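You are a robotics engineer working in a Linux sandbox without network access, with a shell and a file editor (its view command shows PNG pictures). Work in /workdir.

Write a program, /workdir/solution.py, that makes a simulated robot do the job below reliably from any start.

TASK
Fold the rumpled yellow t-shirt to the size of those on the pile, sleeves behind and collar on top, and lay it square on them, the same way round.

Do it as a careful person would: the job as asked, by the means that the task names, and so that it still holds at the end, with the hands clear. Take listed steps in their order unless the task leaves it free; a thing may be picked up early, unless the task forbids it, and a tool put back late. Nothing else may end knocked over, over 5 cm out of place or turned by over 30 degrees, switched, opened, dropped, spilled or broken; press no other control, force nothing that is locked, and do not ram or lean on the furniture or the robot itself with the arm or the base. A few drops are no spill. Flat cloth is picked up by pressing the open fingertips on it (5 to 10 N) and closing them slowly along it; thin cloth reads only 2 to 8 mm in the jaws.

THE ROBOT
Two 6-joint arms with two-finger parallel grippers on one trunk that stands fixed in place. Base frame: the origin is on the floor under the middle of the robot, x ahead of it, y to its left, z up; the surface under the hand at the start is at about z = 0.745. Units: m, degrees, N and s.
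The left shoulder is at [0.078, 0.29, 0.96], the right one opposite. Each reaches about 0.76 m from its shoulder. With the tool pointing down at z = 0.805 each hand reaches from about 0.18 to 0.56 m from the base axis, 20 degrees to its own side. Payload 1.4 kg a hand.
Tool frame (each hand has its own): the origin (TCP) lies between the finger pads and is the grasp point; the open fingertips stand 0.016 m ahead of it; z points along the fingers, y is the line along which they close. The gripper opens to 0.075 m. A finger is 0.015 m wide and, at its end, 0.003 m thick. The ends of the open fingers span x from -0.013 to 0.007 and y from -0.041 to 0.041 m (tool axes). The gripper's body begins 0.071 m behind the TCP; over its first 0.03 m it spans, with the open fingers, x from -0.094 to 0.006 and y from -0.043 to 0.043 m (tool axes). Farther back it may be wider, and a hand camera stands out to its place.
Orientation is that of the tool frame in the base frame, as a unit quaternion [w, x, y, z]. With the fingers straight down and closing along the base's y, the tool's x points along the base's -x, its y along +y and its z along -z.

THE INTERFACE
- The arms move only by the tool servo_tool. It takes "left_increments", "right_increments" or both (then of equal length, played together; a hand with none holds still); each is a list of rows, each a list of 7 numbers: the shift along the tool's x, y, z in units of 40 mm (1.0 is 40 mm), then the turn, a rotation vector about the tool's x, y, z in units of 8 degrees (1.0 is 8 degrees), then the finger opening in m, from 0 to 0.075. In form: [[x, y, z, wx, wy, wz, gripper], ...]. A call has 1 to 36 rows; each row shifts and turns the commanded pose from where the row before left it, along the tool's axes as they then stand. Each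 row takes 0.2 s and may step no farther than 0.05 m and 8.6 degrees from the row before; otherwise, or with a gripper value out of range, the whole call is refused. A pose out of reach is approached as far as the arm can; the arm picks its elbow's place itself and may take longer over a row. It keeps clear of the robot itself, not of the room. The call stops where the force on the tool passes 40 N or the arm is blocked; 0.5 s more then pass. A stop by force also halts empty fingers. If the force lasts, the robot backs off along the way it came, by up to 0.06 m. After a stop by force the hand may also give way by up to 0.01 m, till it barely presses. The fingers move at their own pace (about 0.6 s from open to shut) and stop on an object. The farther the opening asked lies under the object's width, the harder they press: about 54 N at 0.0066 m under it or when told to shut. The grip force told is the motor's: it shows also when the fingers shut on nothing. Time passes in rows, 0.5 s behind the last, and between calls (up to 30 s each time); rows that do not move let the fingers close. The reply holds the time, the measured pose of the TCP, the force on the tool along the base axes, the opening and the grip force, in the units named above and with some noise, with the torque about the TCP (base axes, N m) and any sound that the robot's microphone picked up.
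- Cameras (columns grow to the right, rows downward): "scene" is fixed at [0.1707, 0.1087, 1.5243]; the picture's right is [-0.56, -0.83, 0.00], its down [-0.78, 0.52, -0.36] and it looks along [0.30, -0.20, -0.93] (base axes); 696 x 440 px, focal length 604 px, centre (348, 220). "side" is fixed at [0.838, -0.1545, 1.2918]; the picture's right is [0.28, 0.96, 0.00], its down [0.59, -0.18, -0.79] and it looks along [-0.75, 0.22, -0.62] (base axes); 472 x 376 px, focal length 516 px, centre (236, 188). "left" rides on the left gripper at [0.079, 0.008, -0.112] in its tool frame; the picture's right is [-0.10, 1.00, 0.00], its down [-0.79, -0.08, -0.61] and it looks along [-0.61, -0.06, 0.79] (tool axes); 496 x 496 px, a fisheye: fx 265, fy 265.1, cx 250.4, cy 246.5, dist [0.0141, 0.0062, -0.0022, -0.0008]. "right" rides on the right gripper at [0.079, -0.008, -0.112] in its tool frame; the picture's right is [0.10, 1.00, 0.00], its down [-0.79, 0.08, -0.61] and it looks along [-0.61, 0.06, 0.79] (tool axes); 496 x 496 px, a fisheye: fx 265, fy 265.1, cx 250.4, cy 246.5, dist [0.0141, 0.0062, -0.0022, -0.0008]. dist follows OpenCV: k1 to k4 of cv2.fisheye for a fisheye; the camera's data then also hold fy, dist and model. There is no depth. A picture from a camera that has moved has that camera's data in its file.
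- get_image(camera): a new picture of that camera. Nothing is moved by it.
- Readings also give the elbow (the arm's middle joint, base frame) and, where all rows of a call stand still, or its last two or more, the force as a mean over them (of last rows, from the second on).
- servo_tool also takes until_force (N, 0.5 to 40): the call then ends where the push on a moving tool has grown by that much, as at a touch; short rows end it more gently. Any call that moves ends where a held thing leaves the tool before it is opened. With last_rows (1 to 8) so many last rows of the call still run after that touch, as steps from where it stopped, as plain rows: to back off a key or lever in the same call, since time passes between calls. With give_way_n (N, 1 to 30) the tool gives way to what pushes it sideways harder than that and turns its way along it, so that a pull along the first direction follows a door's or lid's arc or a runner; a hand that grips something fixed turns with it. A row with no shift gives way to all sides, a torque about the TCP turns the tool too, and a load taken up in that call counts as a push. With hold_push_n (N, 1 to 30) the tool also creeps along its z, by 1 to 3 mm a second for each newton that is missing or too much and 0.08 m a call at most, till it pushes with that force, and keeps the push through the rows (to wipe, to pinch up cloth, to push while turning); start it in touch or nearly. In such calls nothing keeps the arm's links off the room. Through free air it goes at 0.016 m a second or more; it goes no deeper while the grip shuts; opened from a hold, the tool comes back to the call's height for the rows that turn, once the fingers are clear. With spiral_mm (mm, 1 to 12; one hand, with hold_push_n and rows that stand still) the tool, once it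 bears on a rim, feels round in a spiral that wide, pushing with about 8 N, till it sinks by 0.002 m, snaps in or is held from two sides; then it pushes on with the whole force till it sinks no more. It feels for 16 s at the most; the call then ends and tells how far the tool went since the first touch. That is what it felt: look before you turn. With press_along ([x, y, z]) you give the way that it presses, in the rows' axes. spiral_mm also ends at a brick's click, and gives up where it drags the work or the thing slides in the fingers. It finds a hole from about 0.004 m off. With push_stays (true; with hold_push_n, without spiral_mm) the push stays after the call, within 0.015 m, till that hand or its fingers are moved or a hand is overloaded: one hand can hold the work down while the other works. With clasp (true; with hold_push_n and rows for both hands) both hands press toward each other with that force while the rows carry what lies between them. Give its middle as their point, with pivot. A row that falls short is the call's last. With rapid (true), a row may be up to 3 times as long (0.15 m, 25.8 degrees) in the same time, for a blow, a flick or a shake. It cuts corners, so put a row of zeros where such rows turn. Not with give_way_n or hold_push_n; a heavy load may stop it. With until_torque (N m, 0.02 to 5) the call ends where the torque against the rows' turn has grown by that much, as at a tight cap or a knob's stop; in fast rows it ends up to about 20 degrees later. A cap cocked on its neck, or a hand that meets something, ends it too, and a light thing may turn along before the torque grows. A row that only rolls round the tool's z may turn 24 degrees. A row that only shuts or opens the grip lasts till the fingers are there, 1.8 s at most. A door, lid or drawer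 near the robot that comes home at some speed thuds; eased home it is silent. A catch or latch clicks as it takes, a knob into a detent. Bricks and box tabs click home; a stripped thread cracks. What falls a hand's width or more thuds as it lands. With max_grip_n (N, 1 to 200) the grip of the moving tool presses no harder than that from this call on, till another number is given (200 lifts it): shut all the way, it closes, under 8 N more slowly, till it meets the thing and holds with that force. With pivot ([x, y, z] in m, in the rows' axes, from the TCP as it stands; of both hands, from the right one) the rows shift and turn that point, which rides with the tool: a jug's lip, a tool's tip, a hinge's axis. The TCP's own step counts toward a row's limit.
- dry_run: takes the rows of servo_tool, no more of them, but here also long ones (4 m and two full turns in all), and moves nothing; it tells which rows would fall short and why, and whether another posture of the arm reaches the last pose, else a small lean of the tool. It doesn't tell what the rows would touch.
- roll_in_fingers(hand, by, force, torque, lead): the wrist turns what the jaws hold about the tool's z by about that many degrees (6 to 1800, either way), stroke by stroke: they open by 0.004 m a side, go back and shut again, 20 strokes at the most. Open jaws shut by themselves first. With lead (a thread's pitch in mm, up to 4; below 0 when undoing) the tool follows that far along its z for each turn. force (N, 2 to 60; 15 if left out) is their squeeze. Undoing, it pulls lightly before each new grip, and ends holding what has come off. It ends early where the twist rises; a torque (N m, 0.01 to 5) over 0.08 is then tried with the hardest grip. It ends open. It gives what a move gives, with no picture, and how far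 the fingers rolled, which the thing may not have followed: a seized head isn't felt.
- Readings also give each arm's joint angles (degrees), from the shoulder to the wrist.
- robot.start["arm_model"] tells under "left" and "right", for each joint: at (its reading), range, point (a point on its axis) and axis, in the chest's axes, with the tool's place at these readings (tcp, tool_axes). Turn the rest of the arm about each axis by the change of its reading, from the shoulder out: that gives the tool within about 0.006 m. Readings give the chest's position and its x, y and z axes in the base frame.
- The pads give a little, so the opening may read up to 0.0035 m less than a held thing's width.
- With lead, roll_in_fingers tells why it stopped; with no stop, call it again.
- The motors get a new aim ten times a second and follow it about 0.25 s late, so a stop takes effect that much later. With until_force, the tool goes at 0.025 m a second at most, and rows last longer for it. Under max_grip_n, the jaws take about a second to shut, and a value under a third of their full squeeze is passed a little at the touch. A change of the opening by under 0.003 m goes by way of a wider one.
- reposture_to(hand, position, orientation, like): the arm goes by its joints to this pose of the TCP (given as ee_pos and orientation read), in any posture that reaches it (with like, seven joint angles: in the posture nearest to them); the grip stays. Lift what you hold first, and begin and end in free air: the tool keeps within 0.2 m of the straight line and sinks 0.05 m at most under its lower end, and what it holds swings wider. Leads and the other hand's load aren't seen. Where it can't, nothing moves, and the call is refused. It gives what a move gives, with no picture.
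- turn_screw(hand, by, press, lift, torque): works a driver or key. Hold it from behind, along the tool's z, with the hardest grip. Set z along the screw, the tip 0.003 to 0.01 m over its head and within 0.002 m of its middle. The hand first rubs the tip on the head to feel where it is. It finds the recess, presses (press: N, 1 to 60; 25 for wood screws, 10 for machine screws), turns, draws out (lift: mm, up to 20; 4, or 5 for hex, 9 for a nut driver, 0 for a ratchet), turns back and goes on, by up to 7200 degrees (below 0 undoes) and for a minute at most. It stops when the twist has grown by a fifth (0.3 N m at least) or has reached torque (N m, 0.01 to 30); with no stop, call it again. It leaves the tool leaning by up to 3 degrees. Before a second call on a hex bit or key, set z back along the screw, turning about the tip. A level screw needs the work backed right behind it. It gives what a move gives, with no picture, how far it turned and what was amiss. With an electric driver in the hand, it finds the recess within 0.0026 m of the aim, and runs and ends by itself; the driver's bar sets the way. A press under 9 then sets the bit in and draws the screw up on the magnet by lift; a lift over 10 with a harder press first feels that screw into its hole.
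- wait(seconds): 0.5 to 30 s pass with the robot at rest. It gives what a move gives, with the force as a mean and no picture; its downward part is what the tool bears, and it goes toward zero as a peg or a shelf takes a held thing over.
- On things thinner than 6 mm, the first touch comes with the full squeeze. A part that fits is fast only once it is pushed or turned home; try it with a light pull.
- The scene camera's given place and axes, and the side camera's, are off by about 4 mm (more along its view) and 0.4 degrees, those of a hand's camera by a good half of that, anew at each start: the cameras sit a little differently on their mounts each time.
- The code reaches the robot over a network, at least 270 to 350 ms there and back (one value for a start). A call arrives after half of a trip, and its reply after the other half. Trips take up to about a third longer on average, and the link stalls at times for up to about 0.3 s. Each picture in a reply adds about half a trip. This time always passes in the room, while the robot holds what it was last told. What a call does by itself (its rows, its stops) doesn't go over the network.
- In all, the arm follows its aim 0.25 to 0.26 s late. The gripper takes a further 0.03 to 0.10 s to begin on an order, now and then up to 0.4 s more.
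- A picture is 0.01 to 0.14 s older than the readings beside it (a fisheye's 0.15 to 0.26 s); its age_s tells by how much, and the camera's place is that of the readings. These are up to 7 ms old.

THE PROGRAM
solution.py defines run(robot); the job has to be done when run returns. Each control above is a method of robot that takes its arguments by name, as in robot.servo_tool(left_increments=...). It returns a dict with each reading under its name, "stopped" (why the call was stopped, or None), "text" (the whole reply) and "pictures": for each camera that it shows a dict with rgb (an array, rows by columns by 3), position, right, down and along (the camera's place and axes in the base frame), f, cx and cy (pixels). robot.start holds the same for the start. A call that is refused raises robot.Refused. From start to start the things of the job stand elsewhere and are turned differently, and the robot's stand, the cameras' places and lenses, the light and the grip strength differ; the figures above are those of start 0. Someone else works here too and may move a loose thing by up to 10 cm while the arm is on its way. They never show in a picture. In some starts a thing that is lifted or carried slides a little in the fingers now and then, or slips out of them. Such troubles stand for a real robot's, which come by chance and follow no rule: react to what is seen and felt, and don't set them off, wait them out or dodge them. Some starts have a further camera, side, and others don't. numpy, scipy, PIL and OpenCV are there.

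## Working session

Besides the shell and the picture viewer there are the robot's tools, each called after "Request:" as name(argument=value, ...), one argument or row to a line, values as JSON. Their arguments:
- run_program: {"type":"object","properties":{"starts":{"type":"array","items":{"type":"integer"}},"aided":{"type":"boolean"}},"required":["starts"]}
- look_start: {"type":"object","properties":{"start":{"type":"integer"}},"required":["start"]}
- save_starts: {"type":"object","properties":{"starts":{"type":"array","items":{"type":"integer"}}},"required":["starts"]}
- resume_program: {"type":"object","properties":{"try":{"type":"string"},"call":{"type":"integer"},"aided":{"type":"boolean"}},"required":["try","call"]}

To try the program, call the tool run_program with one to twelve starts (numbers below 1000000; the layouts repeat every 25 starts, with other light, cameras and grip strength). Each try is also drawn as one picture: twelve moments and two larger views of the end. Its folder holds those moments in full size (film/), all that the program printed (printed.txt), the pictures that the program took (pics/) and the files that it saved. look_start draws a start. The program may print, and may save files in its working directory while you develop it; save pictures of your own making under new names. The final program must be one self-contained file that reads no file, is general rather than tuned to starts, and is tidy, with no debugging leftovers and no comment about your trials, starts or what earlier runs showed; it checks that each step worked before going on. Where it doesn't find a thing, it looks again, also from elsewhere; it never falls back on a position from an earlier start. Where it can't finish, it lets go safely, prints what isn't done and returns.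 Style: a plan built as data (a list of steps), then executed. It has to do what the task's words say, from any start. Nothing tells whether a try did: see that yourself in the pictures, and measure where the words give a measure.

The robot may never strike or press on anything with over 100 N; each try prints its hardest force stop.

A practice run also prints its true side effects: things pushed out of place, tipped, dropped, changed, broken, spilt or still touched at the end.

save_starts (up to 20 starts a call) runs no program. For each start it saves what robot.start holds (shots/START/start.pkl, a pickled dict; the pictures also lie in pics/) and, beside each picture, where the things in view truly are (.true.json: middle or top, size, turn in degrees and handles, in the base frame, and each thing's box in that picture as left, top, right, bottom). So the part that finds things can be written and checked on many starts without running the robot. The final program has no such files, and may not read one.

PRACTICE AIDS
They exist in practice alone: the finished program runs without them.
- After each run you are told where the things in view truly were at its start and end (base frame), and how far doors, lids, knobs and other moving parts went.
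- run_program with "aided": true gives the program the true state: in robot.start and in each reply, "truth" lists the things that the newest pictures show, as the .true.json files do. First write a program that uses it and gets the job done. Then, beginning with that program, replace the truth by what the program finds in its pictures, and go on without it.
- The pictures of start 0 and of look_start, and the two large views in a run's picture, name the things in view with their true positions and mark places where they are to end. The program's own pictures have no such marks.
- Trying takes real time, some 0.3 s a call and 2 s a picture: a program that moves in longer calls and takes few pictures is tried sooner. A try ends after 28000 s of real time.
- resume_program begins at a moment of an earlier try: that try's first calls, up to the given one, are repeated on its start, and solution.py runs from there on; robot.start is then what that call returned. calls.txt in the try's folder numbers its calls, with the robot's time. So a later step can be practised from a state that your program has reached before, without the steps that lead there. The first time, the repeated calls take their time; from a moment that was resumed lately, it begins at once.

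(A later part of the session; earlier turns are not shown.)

View /workdir/pics/v.jpg

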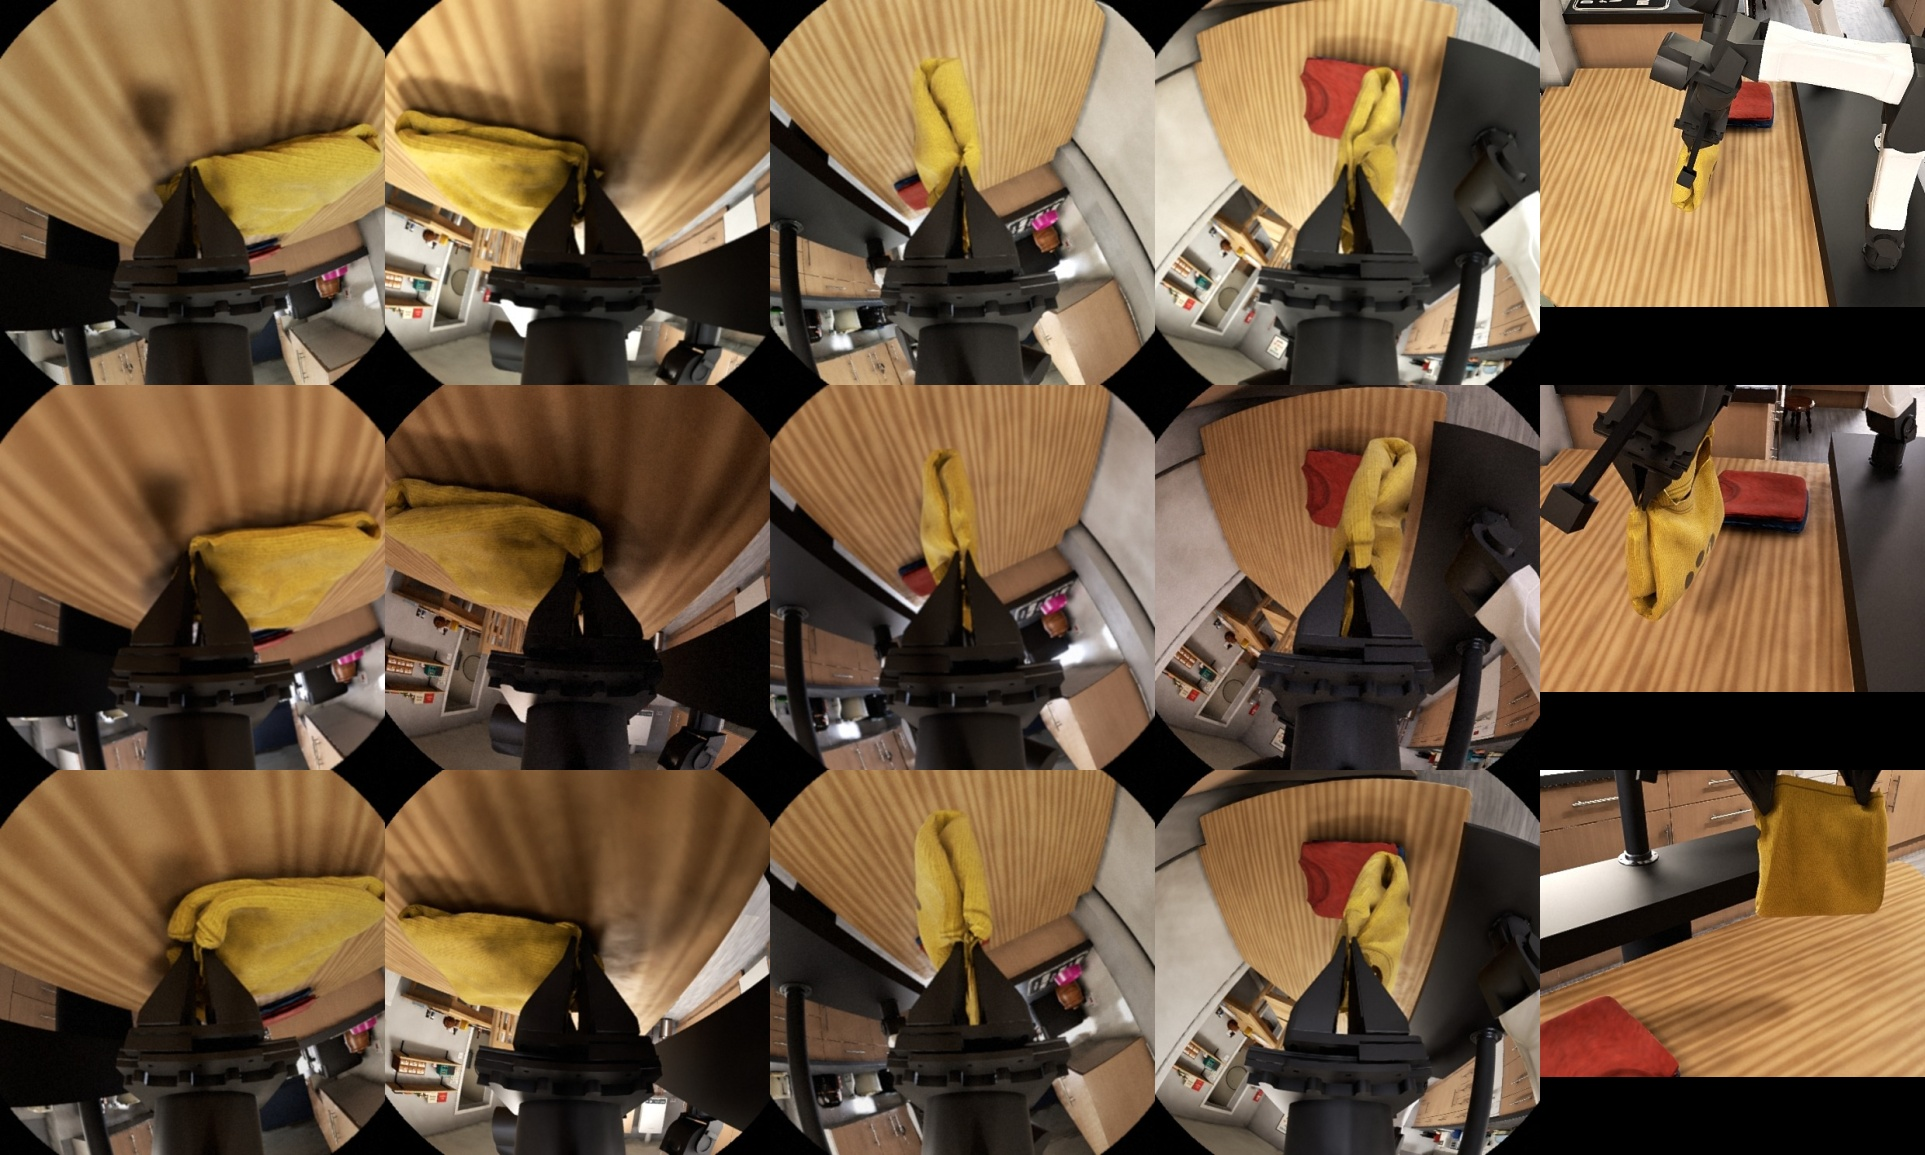

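```bash
cd /workdir; ls; wc -l dev/*.py; cat solution.py; cat dev/core.py
```

```text
dev
pics
runs
shots
solution.py
start0
   239 dev/act.py
    25 dev/bank.py
    15 dev/bk.py
   468 dev/core.py
   424 dev/core_v1.py
    75 dev/dbg.py
    55 dev/exp014.py
    59 dev/exp017.py
    36 dev/fake.py
    29 dev/fin.py
    19 dev/ft.py
    18 dev/grips.py
   605 dev/job.py
   586 dev/job_v2.py
    41 dev/kin.py
    48 dev/lib0.py
    70 dev/lib1.py
     8 dev/load.py
    20 dev/mont.py
    34 dev/probe20.py
    11 dev/prof.py
    73 dev/reg.py
    15 dev/sheet.py
   265 dev/shirt.py
   146 dev/shirt_v1.py
    22 dev/surv.py
    16 dev/t1.py
    16 dev/t10.py
    15 dev/t11.py
    14 dev/t12.py
     9 dev/t13.py
    14 dev/t14.py
    22 dev/t15.py
    13 dev/t2.py
    57 dev/t3.py
    17 dev/t4.py
    14 dev/t5.py
    22 dev/t6.py
    10 dev/t7.py
    11 dev/t8.py
     8 dev/t9.py
    17 dev/vis.py
    14 dev/zoom.py
    20 dev/zz.py
  3715 total
import sys,os
sys.path.insert(0,'/workdir/dev')
import job,dbg
def run(robot):
    dbg.ST.update(once=True)
    job.TIME_LIMIT=300
    job.run(robot)
from dataclasses import dataclass, replace
from itertools import combinations

import cv2
import numpy as np
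from scipy import ndimage
from scipy.optimize import least_squares, minimize
from scipy.spatial.transform import Rotation
from dbg import log, save, keep, ST  #dbg

HANDS = ("left", "right")
TABLE = 0.745               # height of the table top
TIP = 0.016                 # the fingertips stand this far ahead of the TCP
TOUCH = TABLE + TIP         # height of the TCP when the fingertips touch the table
UP = np.array([0.0, 0.0, 1.0])


# ---------------------------------------------------------------- geometry

def unit(v):
    return np.asarray(v, float) / (np.linalg.norm(v) + 1e-12)


def across(v):
    """The plane vector v, turned a quarter to the left."""
    return np.array([-v[1], v[0]])


def heading(v):
    return float(np.degrees(np.arctan2(v[1], v[0])))


def direction(degrees):
    return np.array([np.cos(np.radians(degrees)), np.sin(np.radians(degrees))])


def wrap(degrees, period=360.0):
    return (degrees + period / 2) % period - period / 2


def at(xy, z):
    return np.array([xy[0], xy[1], z], float)


def turn(rotvec):
    return cv2.Rodrigues(np.asarray(rotvec, float))[0]


def turn_between(a, b):
    """The rotation vector, in base axes, that takes orientation a to b."""
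    return Rotation.from_matrix(b @ a.T).as_rotvec()


def slope_of(function, steps):
    """The function's Jacobian, by differences over such steps."""
    return lambda x: np.array([(function(x + e) - function(x - e)) / (2 * e.sum()) for e in np.diag(steps)]).T


def tool(head=0.0, pitch=0.0, roll=0.0):
    """Fingers down, rolled about themselves, then pitched toward the heading."""
    angles = Rotation.from_euler("ZYZ", [head, -pitch, roll], degrees=True)
    return angles.as_matrix() @ np.diag([-1.0, 1.0, -1.0])


# ---------------------------------------------------------------- arms

class Arm:
    """One arm's kinematics, and how far its true pose lies from its readings."""

    JOINTS = [0, 1, 3, 4, 5, 6]
    MARGIN = np.radians([3, 3, 21, 2.5, 3, 4])
    # Spread of the unknown errors: joints, base tilt and shift, camera mount turn and shift.
    SPREAD = np.r_[[0.04] * 6, [0.006] * 2, [0.005] * 3, [0.004] * 3, [0.002] * 3]

    def __init__(self, name, start):
        model, chest = start["arm_model"][name], np.array([0.0, 0.0, 0.96])
        self.name = name
        self.zero = np.radians(model["at"])[self.JOINTS]
        limits = np.radians(model["range"])[self.JOINTS]
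        self.low, self.high = limits[:, 0] + self.MARGIN, limits[:, 1] - self.MARGIN
        self.points = np.array(model["point"])[self.JOINTS] + chest
        self.axes = np.array([unit(a) for a in np.array(model["axis"])[self.JOINTS]])
        self.tcp = np.array(model["tcp"]) + chest
        self.frame = Rotation.from_matrix(np.array(model["tool_axes"]).T).as_matrix()
        self.base = self.points[0, :2]
        self.errors, self.doubt = np.zeros(len(self.SPREAD)), np.diag(self.SPREAD ** 2)
        self.read(start)
        self.take_reading_as_command()
        self.grip = 0.075 if self.width > 0.02 else 0.0

    def read(self, reply):
        w, x, y, z = reply[f"{self.name}_orientation"]
        self.reading = (np.array(reply[f"{self.name}_ee_pos"]), Rotation.from_quat([x, y, z, w]).as_matrix())
        self.angles = np.radians(reply[f"{self.name}_joint angles"])[self.JOINTS]
        self.width = reply[f"{self.name}_gripper_width"]
        self.force = np.array(reply[f"{self.name}_contact_force"])

    def take_reading_as_command(self):
        self.command, self.goal = self.reading, self.angles.copy()

    def chain(self, q):
        """Position and axes of the tool, and points and axes of the joints, by the plain model."""
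        rot, shift, points, axes = np.eye(3), np.zeros(3), [], []
        for point, axis, angle in zip(self.points, self.axes, q - self.zero):
            points.append(rot @ point + shift)
            axes.append(rot @ axis)
            rot = rot @ turn(axis * angle)
            shift = points[-1] - rot @ point
        return rot @ self.tcp + shift, rot @ self.frame, np.array(points), np.array(axes)

    def true_chain(self, q):
        p, r, points, axes = self.chain(q + self.errors[:6])
        tilt = turn([*self.errors[6:8], 0.0])
        shift = self.points[0] - tilt @ self.points[0] + self.errors[8:11]
        return tilt @ p + shift, tilt @ r, points @ tilt.T + shift, axes @ tilt.T

    def pose(self):
        return self.true_chain(self.angles)[:2]

    def aim(self):
        return self.true_chain(self.goal)[:2]

    def bearing(self, p):
        return heading(np.asarray(p)[:2] - self.base)

    def reach(self, p):
        return float(np.linalg.norm(np.asarray(p)[:2] - self.base))

    def solve(self, p, r, q=None, rounds=25):
        """Joint readings that bring the tool to p, turned as nearly like r as the joints allow."""
        q = np.clip(self.goal if q is None else q, self.low, self.high)
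        for _ in range(rounds):
            here, frame, points, axes = self.true_chain(q)
            weigh = np.diag([0.03, 0.012, 0.02]) @ frame.T
            miss = np.r_[p - here, weigh @ turn_between(frame, r)]
            jac = np.vstack([np.cross(axes, here - points).T, weigh @ axes.T])
            free = np.ones(6, bool)
            for _ in range(3):
                j = jac * free
                step = np.linalg.solve(j.T @ j + 2e-5 * np.eye(6), j.T @ miss)
                stuck = (q <= self.low) & (step < 0) | (q >= self.high) & (step > 0)
                if not stuck.any():
                    break
                free &= ~stuck
            q = np.clip(q + step * min(1.0, 0.3 / (np.abs(step).max() + 1e-9)), self.low, self.high)
            if np.abs(step).max() < 5e-4:
                break
        return q

    def posture(self, p, r):
        """As solve, but starting from the posture that points the arm at p."""
        bearing = self.bearing(p)
        along = r[:, 2] @ at(direction(bearing), 0.0)
        level = tool(bearing, np.degrees(np.arctan2(along, -r[2, 2])))
        roll = np.arctan2(r[:, 0] @ level[:, 1], r[:, 0] @ level[:, 0])
        q = self.solve(p, level, np.array([np.radians(bearing) * self.axes[0][2], 0.6, 1.7, 0.7, 1.57, 0.0]), 12)
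        q[5] += roll * np.sign(self.axes[5] @ self.frame[:, 2])
        return self.solve(p, r, q, 30)

    def true_camera(self, picture):
        """The hand camera's picture with its true place and axes."""
        (p0, r0), (p, r) = self.reading, self.pose()
        rot = r @ turn(self.errors[11:14]) @ r0.T
        place = p + r @ (r0.T @ (picture["position"] - p0) + self.errors[14:17])
        return dict(picture, position=place, **{k: rot @ picture[k] for k in ("right", "down", "along")})

    def learn(self, place, correction, doubt):
        """Take in that the camera, thought to be at place, was found turned and shifted."""
        _, r, points, axes = self.true_chain(self.angles)
        eye = np.eye(3)

        def about(axis, point):
            return np.r_[axis, np.cross(axis, place - point)]

        def along(axis):
            return np.r_[0.0, 0.0, 0.0, axis]

        effect = np.array([about(a, p) for a, p in zip(axes, points)] + [about(a, points[0]) for a in eye[:2]]
                          + [along(a) for a in eye] + [about(a, place) for a in r.T] + [along(a) for a in r.T]).T
        expected = effect @ self.doubt @ effect.T + doubt
        surprise = correction @ np.linalg.solve(expected, correction)
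        log('learn', self.name, np.degrees(correction[:3]).round(1), (correction[3:] * 1000).round(), round(surprise, 1))  #dbg
        if surprise > 45:
            return False
        gain = self.doubt @ effect.T @ np.linalg.inv(expected)
        self.errors = self.errors + gain @ correction
        self.doubt = self.doubt - gain @ effect @ self.doubt
        return True


class Trouble(Exception):
    """A step went wrong; the hands may still hold something."""


@dataclass
class To:
    """Where one hand is to be at the end of a leg; what is None stays as it is."""
    p: object = None
    r: object = None
    grip: object = None


@dataclass
class Leg:
    """One straight piece of a movement of one hand or both."""
    hands: dict
    step: float = 0.04      # metres a row at most
    rows: int = 1           # rows at least


class Body:
    """Both arms: turns legs into rows, plays them and takes pictures."""

    def __init__(self, robot):
        self.robot = robot
        self.arms = {h: Arm(h, robot.start) for h in HANDS}
        self.time = robot.start["time_s"]
        self.adrift = set()

    def _postures(self, legs, hands):
        """For every row: each hand's joint angles and grip."""
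        now = {h: (self.arms[h].goal, self.arms[h].grip) for h in hands}
        for leg in legs:
            tracks, count = {}, leg.rows
            for h in hands:
                arm, (q, grip), to = self.arms[h], now[h], leg.hands.get(h, To())
                p, r = arm.true_chain(q)[:2]
                last = q
                if to.p is not None or to.r is not None:
                    last = arm.posture(p if to.p is None else np.asarray(to.p, float), r if to.r is None else to.r)
                end, frame = arm.true_chain(last)[:2]
                angle = max(np.linalg.norm(turn_between(r, frame)), abs(last - q)[4:].max())
                tracks[h] = (p, end, q, last, grip, grip if to.grip is None else to.grip)
                count = max(count, int(np.ceil(np.linalg.norm(end - p) / leg.step)),
                            int(np.ceil(np.degrees(angle) / max(8.0, 200 * leg.step))))
            for share in np.arange(1, count + 1) / count:
                for h, (p, end, q, last, grip, last_grip) in tracks.items():
                    between = q + share * (last - q)
                    frame = self.arms[h].true_chain(between)[1]
                    now[h] = (self.arms[h].solve(p + share * (end - p), frame, between), grip + share * (last_grip - grip))
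                yield dict(now)

    def _rows(self, legs):
        """For every row and hand: the seven numbers, the pose then commanded, and the joint angles."""
        hands = [h for h in HANDS if any(h in leg.hands for leg in legs)]
        pose = {h: self.arms[h].command for h in hands}
        rows = []
        for posture in self._postures(legs, hands):
            ends = {h: self.arms[h].chain(posture[h][0])[:2] for h in hands}
            swing = {h: turn_between(pose[h][1], ends[h][1]) for h in hands}
            parts = int(max(max(np.linalg.norm(ends[h][0] - pose[h][0]) / 0.148,
                                np.degrees(np.linalg.norm(swing[h])) / 25.5) for h in hands)) + 1
            shift = {h: (ends[h][0] - pose[h][0]) / parts for h in hands}
            for _ in range(parts):
                rows.append({})
                for h in hands:
                    p, r = pose[h]
                    numbers = [*(r.T @ shift[h] / 0.04), *(np.degrees(r.T @ swing[h]) / parts / 8),
                               min(max(posture[h][1], 0.0), 0.075)]
                    pose[h] = (p + shift[h], turn(swing[h] / parts) @ r)
                    rows[-1][h] = ([float(v) for v in numbers], pose[h], posture[h][0])
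        return rows

    @staticmethod
    def _increments(rows):
        return {f"{h}_increments": [row[h][0] for row in rows] for h in rows[0]}

    def falling_short(self, *legs):
        """The hands that would not get through these legs, for the trunk or the other arm."""
        rows = self._rows(legs)
        text = self.robot.dry_run(**self._increments(rows[:36]))["text"]
        ST['calls'] += 1; log(f"#{ST['calls']} dry", len(rows), text[:400].replace('\n', ' / ') if 'fall short' in text else 'ok')  #dbg
        return [h for h in HANDS if f"{h} hand would fall short" in text]

    def move(self, *legs):
        """Play the legs in as few calls as may be."""
        rows = self._rows(legs)
        for first in range(0, len(rows), 36):
            batch = rows[first:first + 36]
            increments = self._increments(batch)
            steps = np.vstack(list(increments.values()))
            rapid = np.linalg.norm(steps[:, :3], axis=1).max() > 1.24 or np.linalg.norm(steps[:, 3:6], axis=1).max() > 1.07
            reply = self.robot.servo_tool(**increments, rapid=bool(rapid))
            self._read(reply)
            for h, (numbers, command, goal) in batch[-1].items():
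                self.arms[h].command, self.arms[h].goal, self.arms[h].grip = command, goal, numbers[6]
            keep(self, reply, batch)  #dbg
            if reply["stopped"] or "out of reach" in reply["text"]:
                for h in batch[-1]:
                    self.arms[h].take_reading_as_command()
                    self.adrift.add(h)
                raise Trouble(reply["stopped"] or "a pose was out of reach")

    def _read(self, reply):
        self.time = reply["time_s"]
        for arm in self.arms.values():
            arm.read(reply)

    def settle(self):
        """After a call that was cut short the commanded pose is unknown: set it anew, in free air."""
        for h in sorted(self.adrift):
            arm = self.arms[h]
            arm.take_reading_as_command()
            x, y, z, w = Rotation.from_matrix(arm.command[1]).as_quat().tolist()
            try:
                self._read(self.robot.reposture_to(hand=h, position=arm.command[0].tolist(), orientation=[w, x, y, z]))
                ST['calls'] += 1; log(f"#{ST['calls']} reposture", h, ((arm.reading[0] - arm.command[0]) * 1000).round())  #dbg
            except self.robot.Refused as refusal:
                print(f"The {h} hand's pose was not set anew: {refusal}")
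        self.adrift.clear()

    def picture(self, camera):
        reply = self.robot.get_image(camera=camera)
        picture = reply["pictures"][camera]
        picture = self.arms[camera].true_camera(picture) if camera in self.arms else picture
        keep(self, reply, picture=picture, camera=camera)  #dbg
        return picture


# ---------------------------------------------------------------- the table seen from above

CELL = 0.002                        # metres a cell of the map
CORNER = np.array([0.86, 0.62])     # x and y of the map's first cell; rows run to -x, columns to -y
SHAPE = (380, 570)


def to_cell(xy):
    """Column and row on the map."""
    return ((CORNER - np.asarray(xy)[..., :2]) / CELL)[..., ::-1]


def to_table(cell):
    return CORNER - np.asarray(cell, float)[..., ::-1] * CELL


def cells_of(mask):
    """Table places of a mask's cells."""
    return CORNER - np.argwhere(mask) * CELL


def sample(image, cells):
    cells = np.asarray(cells, np.float32)
    flat = cells.reshape(-1, cells.shape[-2], 2)
    return cv2.remap(image, flat, None, cv2.INTER_LINEAR).reshape(cells.shape[:-1])


def disc(radius):
    size = 2 * int(round(radius / CELL)) + 1
    return cv2.getStructuringElement(cv2.MORPH_ELLIPSE, (size, size))


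def morph(mask, operation, radius):
    return cv2.morphologyEx(mask.astype(np.uint8), operation, disc(radius)) > 0


def largest(mask):
    labels, count = ndimage.label(mask)
    return labels == 1 + np.argmax(np.bincount(labels.ravel())[1:]) if count else mask


def project(picture, points):
    """Pixel places of points in the base frame."""
    axes = np.array([picture["right"], picture["down"], picture["along"]])
    x, y, z = np.moveaxis((points - picture["position"]) @ axes.T, -1, 0)
    if picture.get("model") == "fisheye":
        off = np.hypot(x, y) + 1e-9
        angle = np.arctan2(off, z)
        bent = angle * np.polyval([*picture["dist"][::-1], 1.0], angle ** 2)
        scale = np.where(angle < 1.05, bent / off, 1e4)
    else:
        scale = 1 / np.maximum(z, 1e-4)
    return np.stack([picture["cx"] + picture["f"] * x * scale,
                     picture["cy"] + picture.get("fy", picture["f"]) * y * scale], -1)


class View:
    """A picture laid onto the plane at height z, with its cells sorted by colour."""

    def __init__(self, picture, z=TABLE):
        self.picture, self.z = picture, z
        grid = to_table(np.stack(np.meshgrid(np.arange(SHAPE[1]), np.arange(SHAPE[0])), -1))
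        grid = np.dstack([grid, np.full(SHAPE, z)])
        pixels = project(picture, grid).astype(np.float32)
        self.rgb = cv2.remap(np.ascontiguousarray(picture["rgb"]), pixels, None, cv2.INTER_LINEAR)
        inside = ((pixels > 1) & (pixels < np.array(picture["rgb"].shape[1::-1]) - 2)).all(-1)
        rays = np.linalg.norm(grid - picture["position"], axis=-1)
        self.blur = rays ** 2 / (picture["position"][2] - z) / picture["f"]     # metres a pixel, at worst
        red, green, blue = np.moveaxis(cv2.GaussianBlur(self.rgb.astype(np.float32), (0, 0), 0.8) + 8, -1, 0)
        warm, golden = np.log(red / green), np.log(green / blue)
        tint = golden - 1.5 * warm
        woody = inside & (red > 70) & (warm > 0.05) & (warm < 0.55) & (golden > 0.2) & (abs(tint) < 0.32)
        woody = woody if woody.any() else np.ones(SHAPE, bool)
        tint -= np.median(tint[woody])
        self.light = np.log(red + green + blue)
        self.yellow = inside & (tint > 0.24) & (golden > 0.35) & (red > 36)
        self.wood = (inside & (abs(tint) < 0.17) & (golden > 0.6 * np.median(golden[woody]))
                     & (red > 0.4 * np.median(red[woody])))
        self.red = inside & (warm > 0.62) & (tint < -0.6) & (red > 45)
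        self.blue = inside & (warm < -0.05) & (golden < -0.15)
        self.brown = inside & ~self.yellow & (warm > 0.05) & (golden > 0.12) & (red < 0.62 * np.median(red[woody]))
        self.inside = inside

    def grain(self):
        """The wood's grain at even contrast, and where it is seen."""
        seen = morph(morph(self.wood, cv2.MORPH_CLOSE, CELL), cv2.MORPH_ERODE, 0.006).astype(np.float32)

        def smooth(image, sigma):
            return cv2.GaussianBlur(image * seen, (0, 0), sigma) / (cv2.GaussianBlur(seen, (0, 0), sigma) + 1e-3)

        detail = smooth(self.light, 1.0) - smooth(self.light, 5.0)
        return detail / np.sqrt(smooth(detail ** 2, 10.0) + 1e-4) * seen, seen > 0


def match_grain(view, reference, span):
    """The turn and shift of a camera that lay its view of the grain on the reference's, and their doubt."""
    (grain, seen), (wanted, known) = view.grain(), reference
    usable = np.argwhere(seen & known & (view.blur < 0.005))
    if len(usable) < 3000:
        return None
    rows, columns = usable[np.random.default_rng(0).choice(len(usable), 4000)].T
    place, values = view.picture["position"], grain[rows, columns]
    rays = np.c_[to_table(np.c_[columns, rows]), np.full(len(rows), TABLE)] - place
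    pivot = place + 0.13 * view.picture["along"]

    def found(rot, shift, count=None):
        origin = (pivot + (place - pivot) @ np.swapaxes(rot, -1, -2) + shift)[..., None, :]
        turned = rays[:count] @ np.swapaxes(rot, -1, -2)
        return sample(wanted, to_cell(origin + turned * (TABLE - origin[..., 2:]) / turned[..., 2:]))

    def misfit(x):
        return np.r_[found(turn(x[:3]), x[3:]) - values, x[3:] / 0.006]

    ticks = np.radians(np.arange(-span, span + 0.01, 0.7))
    turns = np.stack(np.meshgrid(ticks, ticks, ticks), -1).reshape(-1, 3)
    scores = np.concatenate([found(Rotation.from_rotvec(part).as_matrix(), 0.0, 500) @ values[:500]
                             for part in np.array_split(turns, len(turns) // 1000 + 1)])
    guesses = []
    for guess in turns[np.argsort(-scores)[:300]]:
        if len(guesses) < 8 and all(np.linalg.norm(guess - other) > np.radians(1.5) for other in guesses):
            guesses.append(guess)
    fits = [least_squares(misfit, np.r_[guess, 0, 0, 0], slope_of(misfit, [2e-3] * 3 + [1e-3] * 3),
                          x_scale=[1, 1, 1, 0.4, 0.4, 0.4], max_nfev=20) for guess in guesses]
    best = min(fits, key=lambda fit: fit.cost)
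    agreement = np.corrcoef(found(turn(best.x[:3]), best.x[3:]), values)[0, 1]
    log('   grain', round(agreement, 2), len(usable), np.degrees(best.x[:3]).round(1), (best.x[3:] * 1000).round())  #dbg
    if not agreement > 0.72:
        return None
    to_camera = np.eye(6)
    to_camera[3:, :3] = np.cross(np.eye(3), place - pivot).T
    doubt = np.linalg.inv(best.jac.T @ best.jac) * 4 + np.diag(np.r_[[0.0022] * 3, [0.0013] * 3] ** 2)
    return to_camera @ best.x, to_camera @ doubt @ to_camera.T


def moved(picture, correction):
    """The picture, with its camera turned and shifted."""
    axes = {k: turn(correction[:3]) @ picture[k] for k in ("right", "down", "along")}
    return dict(picture, position=picture["position"] + correction[3:], **axes)


def shirt_mask(views):
    """Cells that some view shows yellow and hardly any shows as bare table."""
    votes, against = np.zeros(SHAPE), np.zeros(SHAPE)
    for view in views:
        weight = 1 / np.maximum(view.blur, 0.0015) ** 2
        votes += weight * view.yellow
        against += weight * (view.wood | view.red | view.blue)
    mask = morph(votes > 2.0 * against, cv2.MORPH_OPEN, 0.004)
    return ndimage.binary_fill_holes(largest(morph(mask, cv2.MORPH_CLOSE, 0.004)))
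```

```bash
cd /workdir; cat dev/shirt.py
```

```text
from core import *

# Half the flat shirt's outline: (to the side of its middle, down from the top of the collar).
HALF = np.array([(0.0, 0.010), (0.035, 0.008), (0.052, 0.0), (0.135, 0.040), (0.245, 0.106), (0.200, 0.184),
                 (0.160, 0.183), (0.160, 0.425), (0.0, 0.425)])
LENGTH = HALF[-1, 1]


def whole(half):
    return np.vstack([half, half[-2:0:-1] * [-1, 1]])


OUTLINE = whole(HALF)
FLARED = whole(np.array([*HALF[:3], (0.092, 0.02), (0.10, 0.22), (0.145, 0.41), HALF[8]]))     # with the sleeves folded in


@dataclass
class Frame:
    """Where a garment lies: the top of its collar, and the heading from hem to collar."""
    top: np.ndarray
    head: float

    @property
    def up(self):
        return direction(self.head)

    @property
    def left(self):
        return across(self.up)

    def place(self, side, down):
        return self.top + np.multiply.outer(side, self.left) - np.multiply.outer(down, self.up)

    def measure(self, xy):
        return (xy - self.top) @ self.left, (self.top - xy) @ self.up

    def patch(self, side, first, last):
        """The cells up to so far to either side, between two levels."""
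        return fill(self.place(np.array([side, side, -side, -side]), np.array([first, last, last, first])))


def fill(polygon):
    canvas = np.zeros(SHAPE, np.uint8)
    cv2.fillPoly(canvas, [np.round(to_cell(polygon) * 16).astype(np.int32)], 1, shift=4)
    return canvas > 0


def signed_distance(mask):
    inside = mask.astype(np.uint8)
    return CELL * (cv2.distanceTransform(1 - inside, cv2.DIST_L2, 5) - cv2.distanceTransform(inside, cv2.DIST_L2, 5))


def along_outline(polygon, gap=0.008):
    ends = np.roll(polygon, -1, 0)
    return np.vstack([np.linspace(a, b, max(int(np.linalg.norm(b - a) / gap), 1), endpoint=False) for a, b in zip(polygon, ends)])


def area(mask):
    return np.count_nonzero(mask) * CELL ** 2


def overlap(a, b):
    return np.count_nonzero(a & b) / max(np.count_nonzero(a | b), 1)


def fit_outline(mask, outline, heads=range(0, 360, 30)):
    """An outline laid on the mask: the share that they have in common, and its frame."""
    distance, rim, middle = signed_distance(mask), along_outline(outline), cells_of(mask).mean(0)

    def misfit(x):
        return sample(distance, to_cell(Frame(x[:2], x[2]).place(*rim.T)))

    fits = []
    for head in heads:
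        x = least_squares(misfit, np.r_[middle + outline[:, 1].max() / 2 * direction(head), head],
                          slope_of(misfit, [0.002, 0.002, 0.5]), loss="cauchy", f_scale=0.008,
                          x_scale=[1, 1, 250], max_nfev=25).x
        frame = Frame(x[:2], wrap(x[2]))
        fits.append((overlap(fill(frame.place(*outline.T)), mask), frame))
    return max(fits, key=lambda fit: fit[0])


def folded_outline(width, length):
    """The outline of a shirt folded to this size."""
    side = width / 2
    return whole(np.array([*HALF[:3], (side, np.interp(side, *HALF[2:4].T)), (side, length), (0.0, length)]))


def fit_pile(views, outline, heads=range(0, 360, 90)):
    """The outline laid over what shows red and off what shows bare: the share that agrees, and its frame."""
    red = largest(morph(np.any([view.red for view in views], 0), cv2.MORPH_OPEN, 0.004))
    if area(red) < 0.01:
        return 0.0, None
    bare = np.any([view.wood | view.blue for view in views], 0)
    evidence = cv2.GaussianBlur(red.astype(np.float32) - bare, (0, 0), 1.5)
    home = Frame(np.array([0.5, 0.0]), 0.0)
    points = np.transpose(home.measure(cells_of(fill(home.place(*outline.T)))))[::3]
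    middle, axis = cells_of(red).mean(0), cv2.minAreaRect(cells_of(red).astype(np.float32))[2]

    def frame(x):
        return Frame(x[:2] + points[:, 1].mean() * direction(x[2]), wrap(x[2]))

    fits = []
    for head in heads:
        x = np.r_[middle, axis + head]
        fits.append(minimize(lambda v: -sample(evidence, to_cell(frame(v).place(*points.T))).mean(), x, method="Nelder-Mead",
                             options=dict(initial_simplex=np.vstack([x, x + np.diag([0.01, 0.01, 5.0])]), maxfev=120)))
    log('   pile fits', [(round(-f.fun, 3), round(wrap(f.x[2]))) for f in fits])  #dbg
    # The neckline is a faint sign, so in a near tie the collar is taken to lie away from the robot.
    best = min(fits, key=lambda fit: fit.fun - 0.01 * direction(fit.x[2])[0])
    return -best.fun, frame(best.x)


CENTRE = np.array([0.0, 0.2])


def cut(polygon, normal, offset):
    """The part of a polygon on the near side of a line."""
    beyond, kept = polygon @ normal - offset, []
    for a, b, from_a, from_b in zip(polygon, np.roll(polygon, -1, 0), beyond, np.roll(beyond, -1)):
        if from_a <= 0:
            kept.append(a)
        if from_a * from_b < 0:
            kept.append(a + (b - a) * from_a / (from_a - from_b))
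    return np.array(kept).reshape(-1, 2)


@dataclass
class Lie:
    """A shirt that lies flat but for one fold: all beyond a line is turned over."""
    frame: Frame
    way: float          # heading of the line's normal, in the shirt's own measures
    offset: float       # from the shirt's centre to the line

    def _line(self):
        normal = direction(self.way)
        return normal, self.offset + CENTRE @ normal

    def beyond(self, points):
        normal, offset = self._line()
        return points @ normal - offset

    def place(self, points):
        shift = 2 * np.multiply.outer(np.maximum(self.beyond(points), 0.0), direction(self.way))
        return self.frame.place(*(points - shift).T)

    def parts(self):
        normal, offset = self._line()
        return [self.place(part) for part in (cut(OUTLINE, normal, offset), cut(OUTLINE, -normal, -offset)) if len(part) > 2]

    def shape(self, shrink=1):
        canvas = np.zeros((SHAPE[0] // shrink, SHAPE[1] // shrink), np.uint8)
        for part in self.parts():
            cv2.fillPoly(canvas, [np.round(to_cell(part) * 16 / shrink).astype(np.int32)], 1, shift=4)
        return canvas > 0

    def single(self, point):
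        """Whether this point of the shirt lies neither on nor under another part of it."""
        twin = point - 2 * self.beyond(point) * direction(self.way)
        return cv2.pointPolygonTest(OUTLINE.astype(np.float32), tuple(map(float, twin)), True) < -0.01


def fit_folded(mask):
    """The once-folded shirt that best explains the mask, after the share that they have in common."""
    coarse, middle, count = mask[::2, ::2], cells_of(mask).mean(0), np.count_nonzero(mask)
    heads, guesses = np.arange(0, 360, 10), []
    turns = np.array([[direction(-h), across(direction(-h))] for h in heads])
    home = Frame(np.array([0.7, 0.05]), 0.0)
    for way in range(0, 360, 15):
        for offset in np.arange(0.0, 0.26, 0.025):
            points = CORNER - np.argwhere(Lie(home, way, offset).shape(5)) * 5 * CELL
            centre, size = points.mean(0), 25 * len(points) * 0.93
            placed = middle + np.einsum("hij,pj->hpi", turns, points[::3] - centre)
            common = sample(mask.astype(np.float32), to_cell(placed)).mean(1) * size
            best = np.argmax(common)
            guesses.append((common[best] / (size + count - common[best]),
                            [*(middle + turns[best] @ (home.top - centre)), heads[best], way, offset]))
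    guesses.sort(key=lambda guess: -guess[0])

    def lie(x):
        return Lie(Frame(np.array(x[:2]), wrap(x[2])), x[3], x[4])

    seeds, fits = [], []
    for _, x in guesses:
        marks = lie(x).place(OUTLINE)
        if len(seeds) < 10 and all(np.abs(marks - other).max() > 0.07 for other in seeds):
            seeds.append(marks)
            simplex = np.vstack([x, x + np.diag([0.012, 0.012, 4.0, 7.0, 0.012])])
            fit = minimize(lambda v: -overlap(lie(v).shape(2), coarse), x, method="Nelder-Mead",
                           options=dict(initial_simplex=simplex, maxfev=160))
            fits.append((-fit.fun, lie(fit.x)))
    return max(fits, key=lambda fit: fit[0])


@dataclass
class Edge:
    """A place on the cloth's outline, and the way from there into the cloth."""
    xy: np.ndarray
    inward: np.ndarray


def around(cells, xy, radius):
    return cells[np.linalg.norm(cells - xy, axis=1) < radius]


def tip_near(mask, guess, inward, radius=0.075):
    """The cloth's outermost place near the guess; None if it has no free end there."""
    cells = around(cells_of(mask), guess, radius)
    if len(cells) < 60:
        return None
    depth = (cells - guess) @ inward
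    tip = cells[depth < depth.min() + 0.005].mean(0) - 0.003 * inward
    return Edge(tip, inward) if np.linalg.norm(tip - guess) < radius - 0.015 else None


def tips(mask):
    """The cloth's outermost places, all round."""
    cells, found = cells_of(mask), []
    for head in range(0, 360, 10):
        tip = cells[np.argmax(cells @ direction(head))]
        if all(np.linalg.norm(tip - other.xy) > 0.03 for other in found):
            found.append(Edge(tip, unit(around(cells, tip, 0.05).mean(0) - tip)))
    return found


def free_ends(mask, lie):
    """The hem's corners and the cuffs that lie free, by name and side."""
    model, ends = cells_of(lie.shape()), {}
    for name, (side, down), slack in (("hem", HALF[7], 0.035), ("cuff", 0.65 * HALF[4] + 0.35 * HALF[5], 0.06)):
        for sign in (1, -1):
            point = np.array([sign * side, down])
            guess = lie.place(point)
            near = around(model, guess, 0.05)
            if len(near) * CELL ** 2 < 0.0062 and (lie.single(point) or abs(lie.beyond(point)) < slack):
                tip = tip_near(mask, guess, unit(near.mean(0) - guess), 0.04 + slack)
                if tip:
                    ends[name, sign] = tip
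    return ends


def hem_corners(mask, a, b):
    """The hem's corners near these places, left and right as seen toward the collar; none if they aren't a hem's."""
    cells = around(cells_of(mask), (a + b) / 2, 0.12)
    if len(cells) < 1000:
        return []
    up = across(unit(b - a))
    if (cells.mean(0) - (a + b) / 2) @ up < 0:
        a, b, up = b, a, -up
    corners = [tip_near(mask, xy, unit(up - sign * across(up))) for xy, sign in ((a, 1), (b, -1))]
    return corners if all(corners) and 0.25 < np.linalg.norm(corners[0].xy - corners[1].xy) < 0.37 else []


def rim(mask, start, way):
    """The cloth's last place along a line."""
    cells = cells_of(mask) - start
    along = cells[abs(cells @ across(way)) < 0.005] @ way
    if not len(along):
        raise Trouble("an edge of the shirt is not where it should be")
    return start + along.max() * way


def print_mask(views):
    """Dark patches wholly within the yellow, from the view that shows most of them."""
    patches = [morph(view.brown & ndimage.binary_fill_holes(view.yellow), cv2.MORPH_OPEN, 0.004) for view in views]
    return max(patches, key=np.count_nonzero)
```

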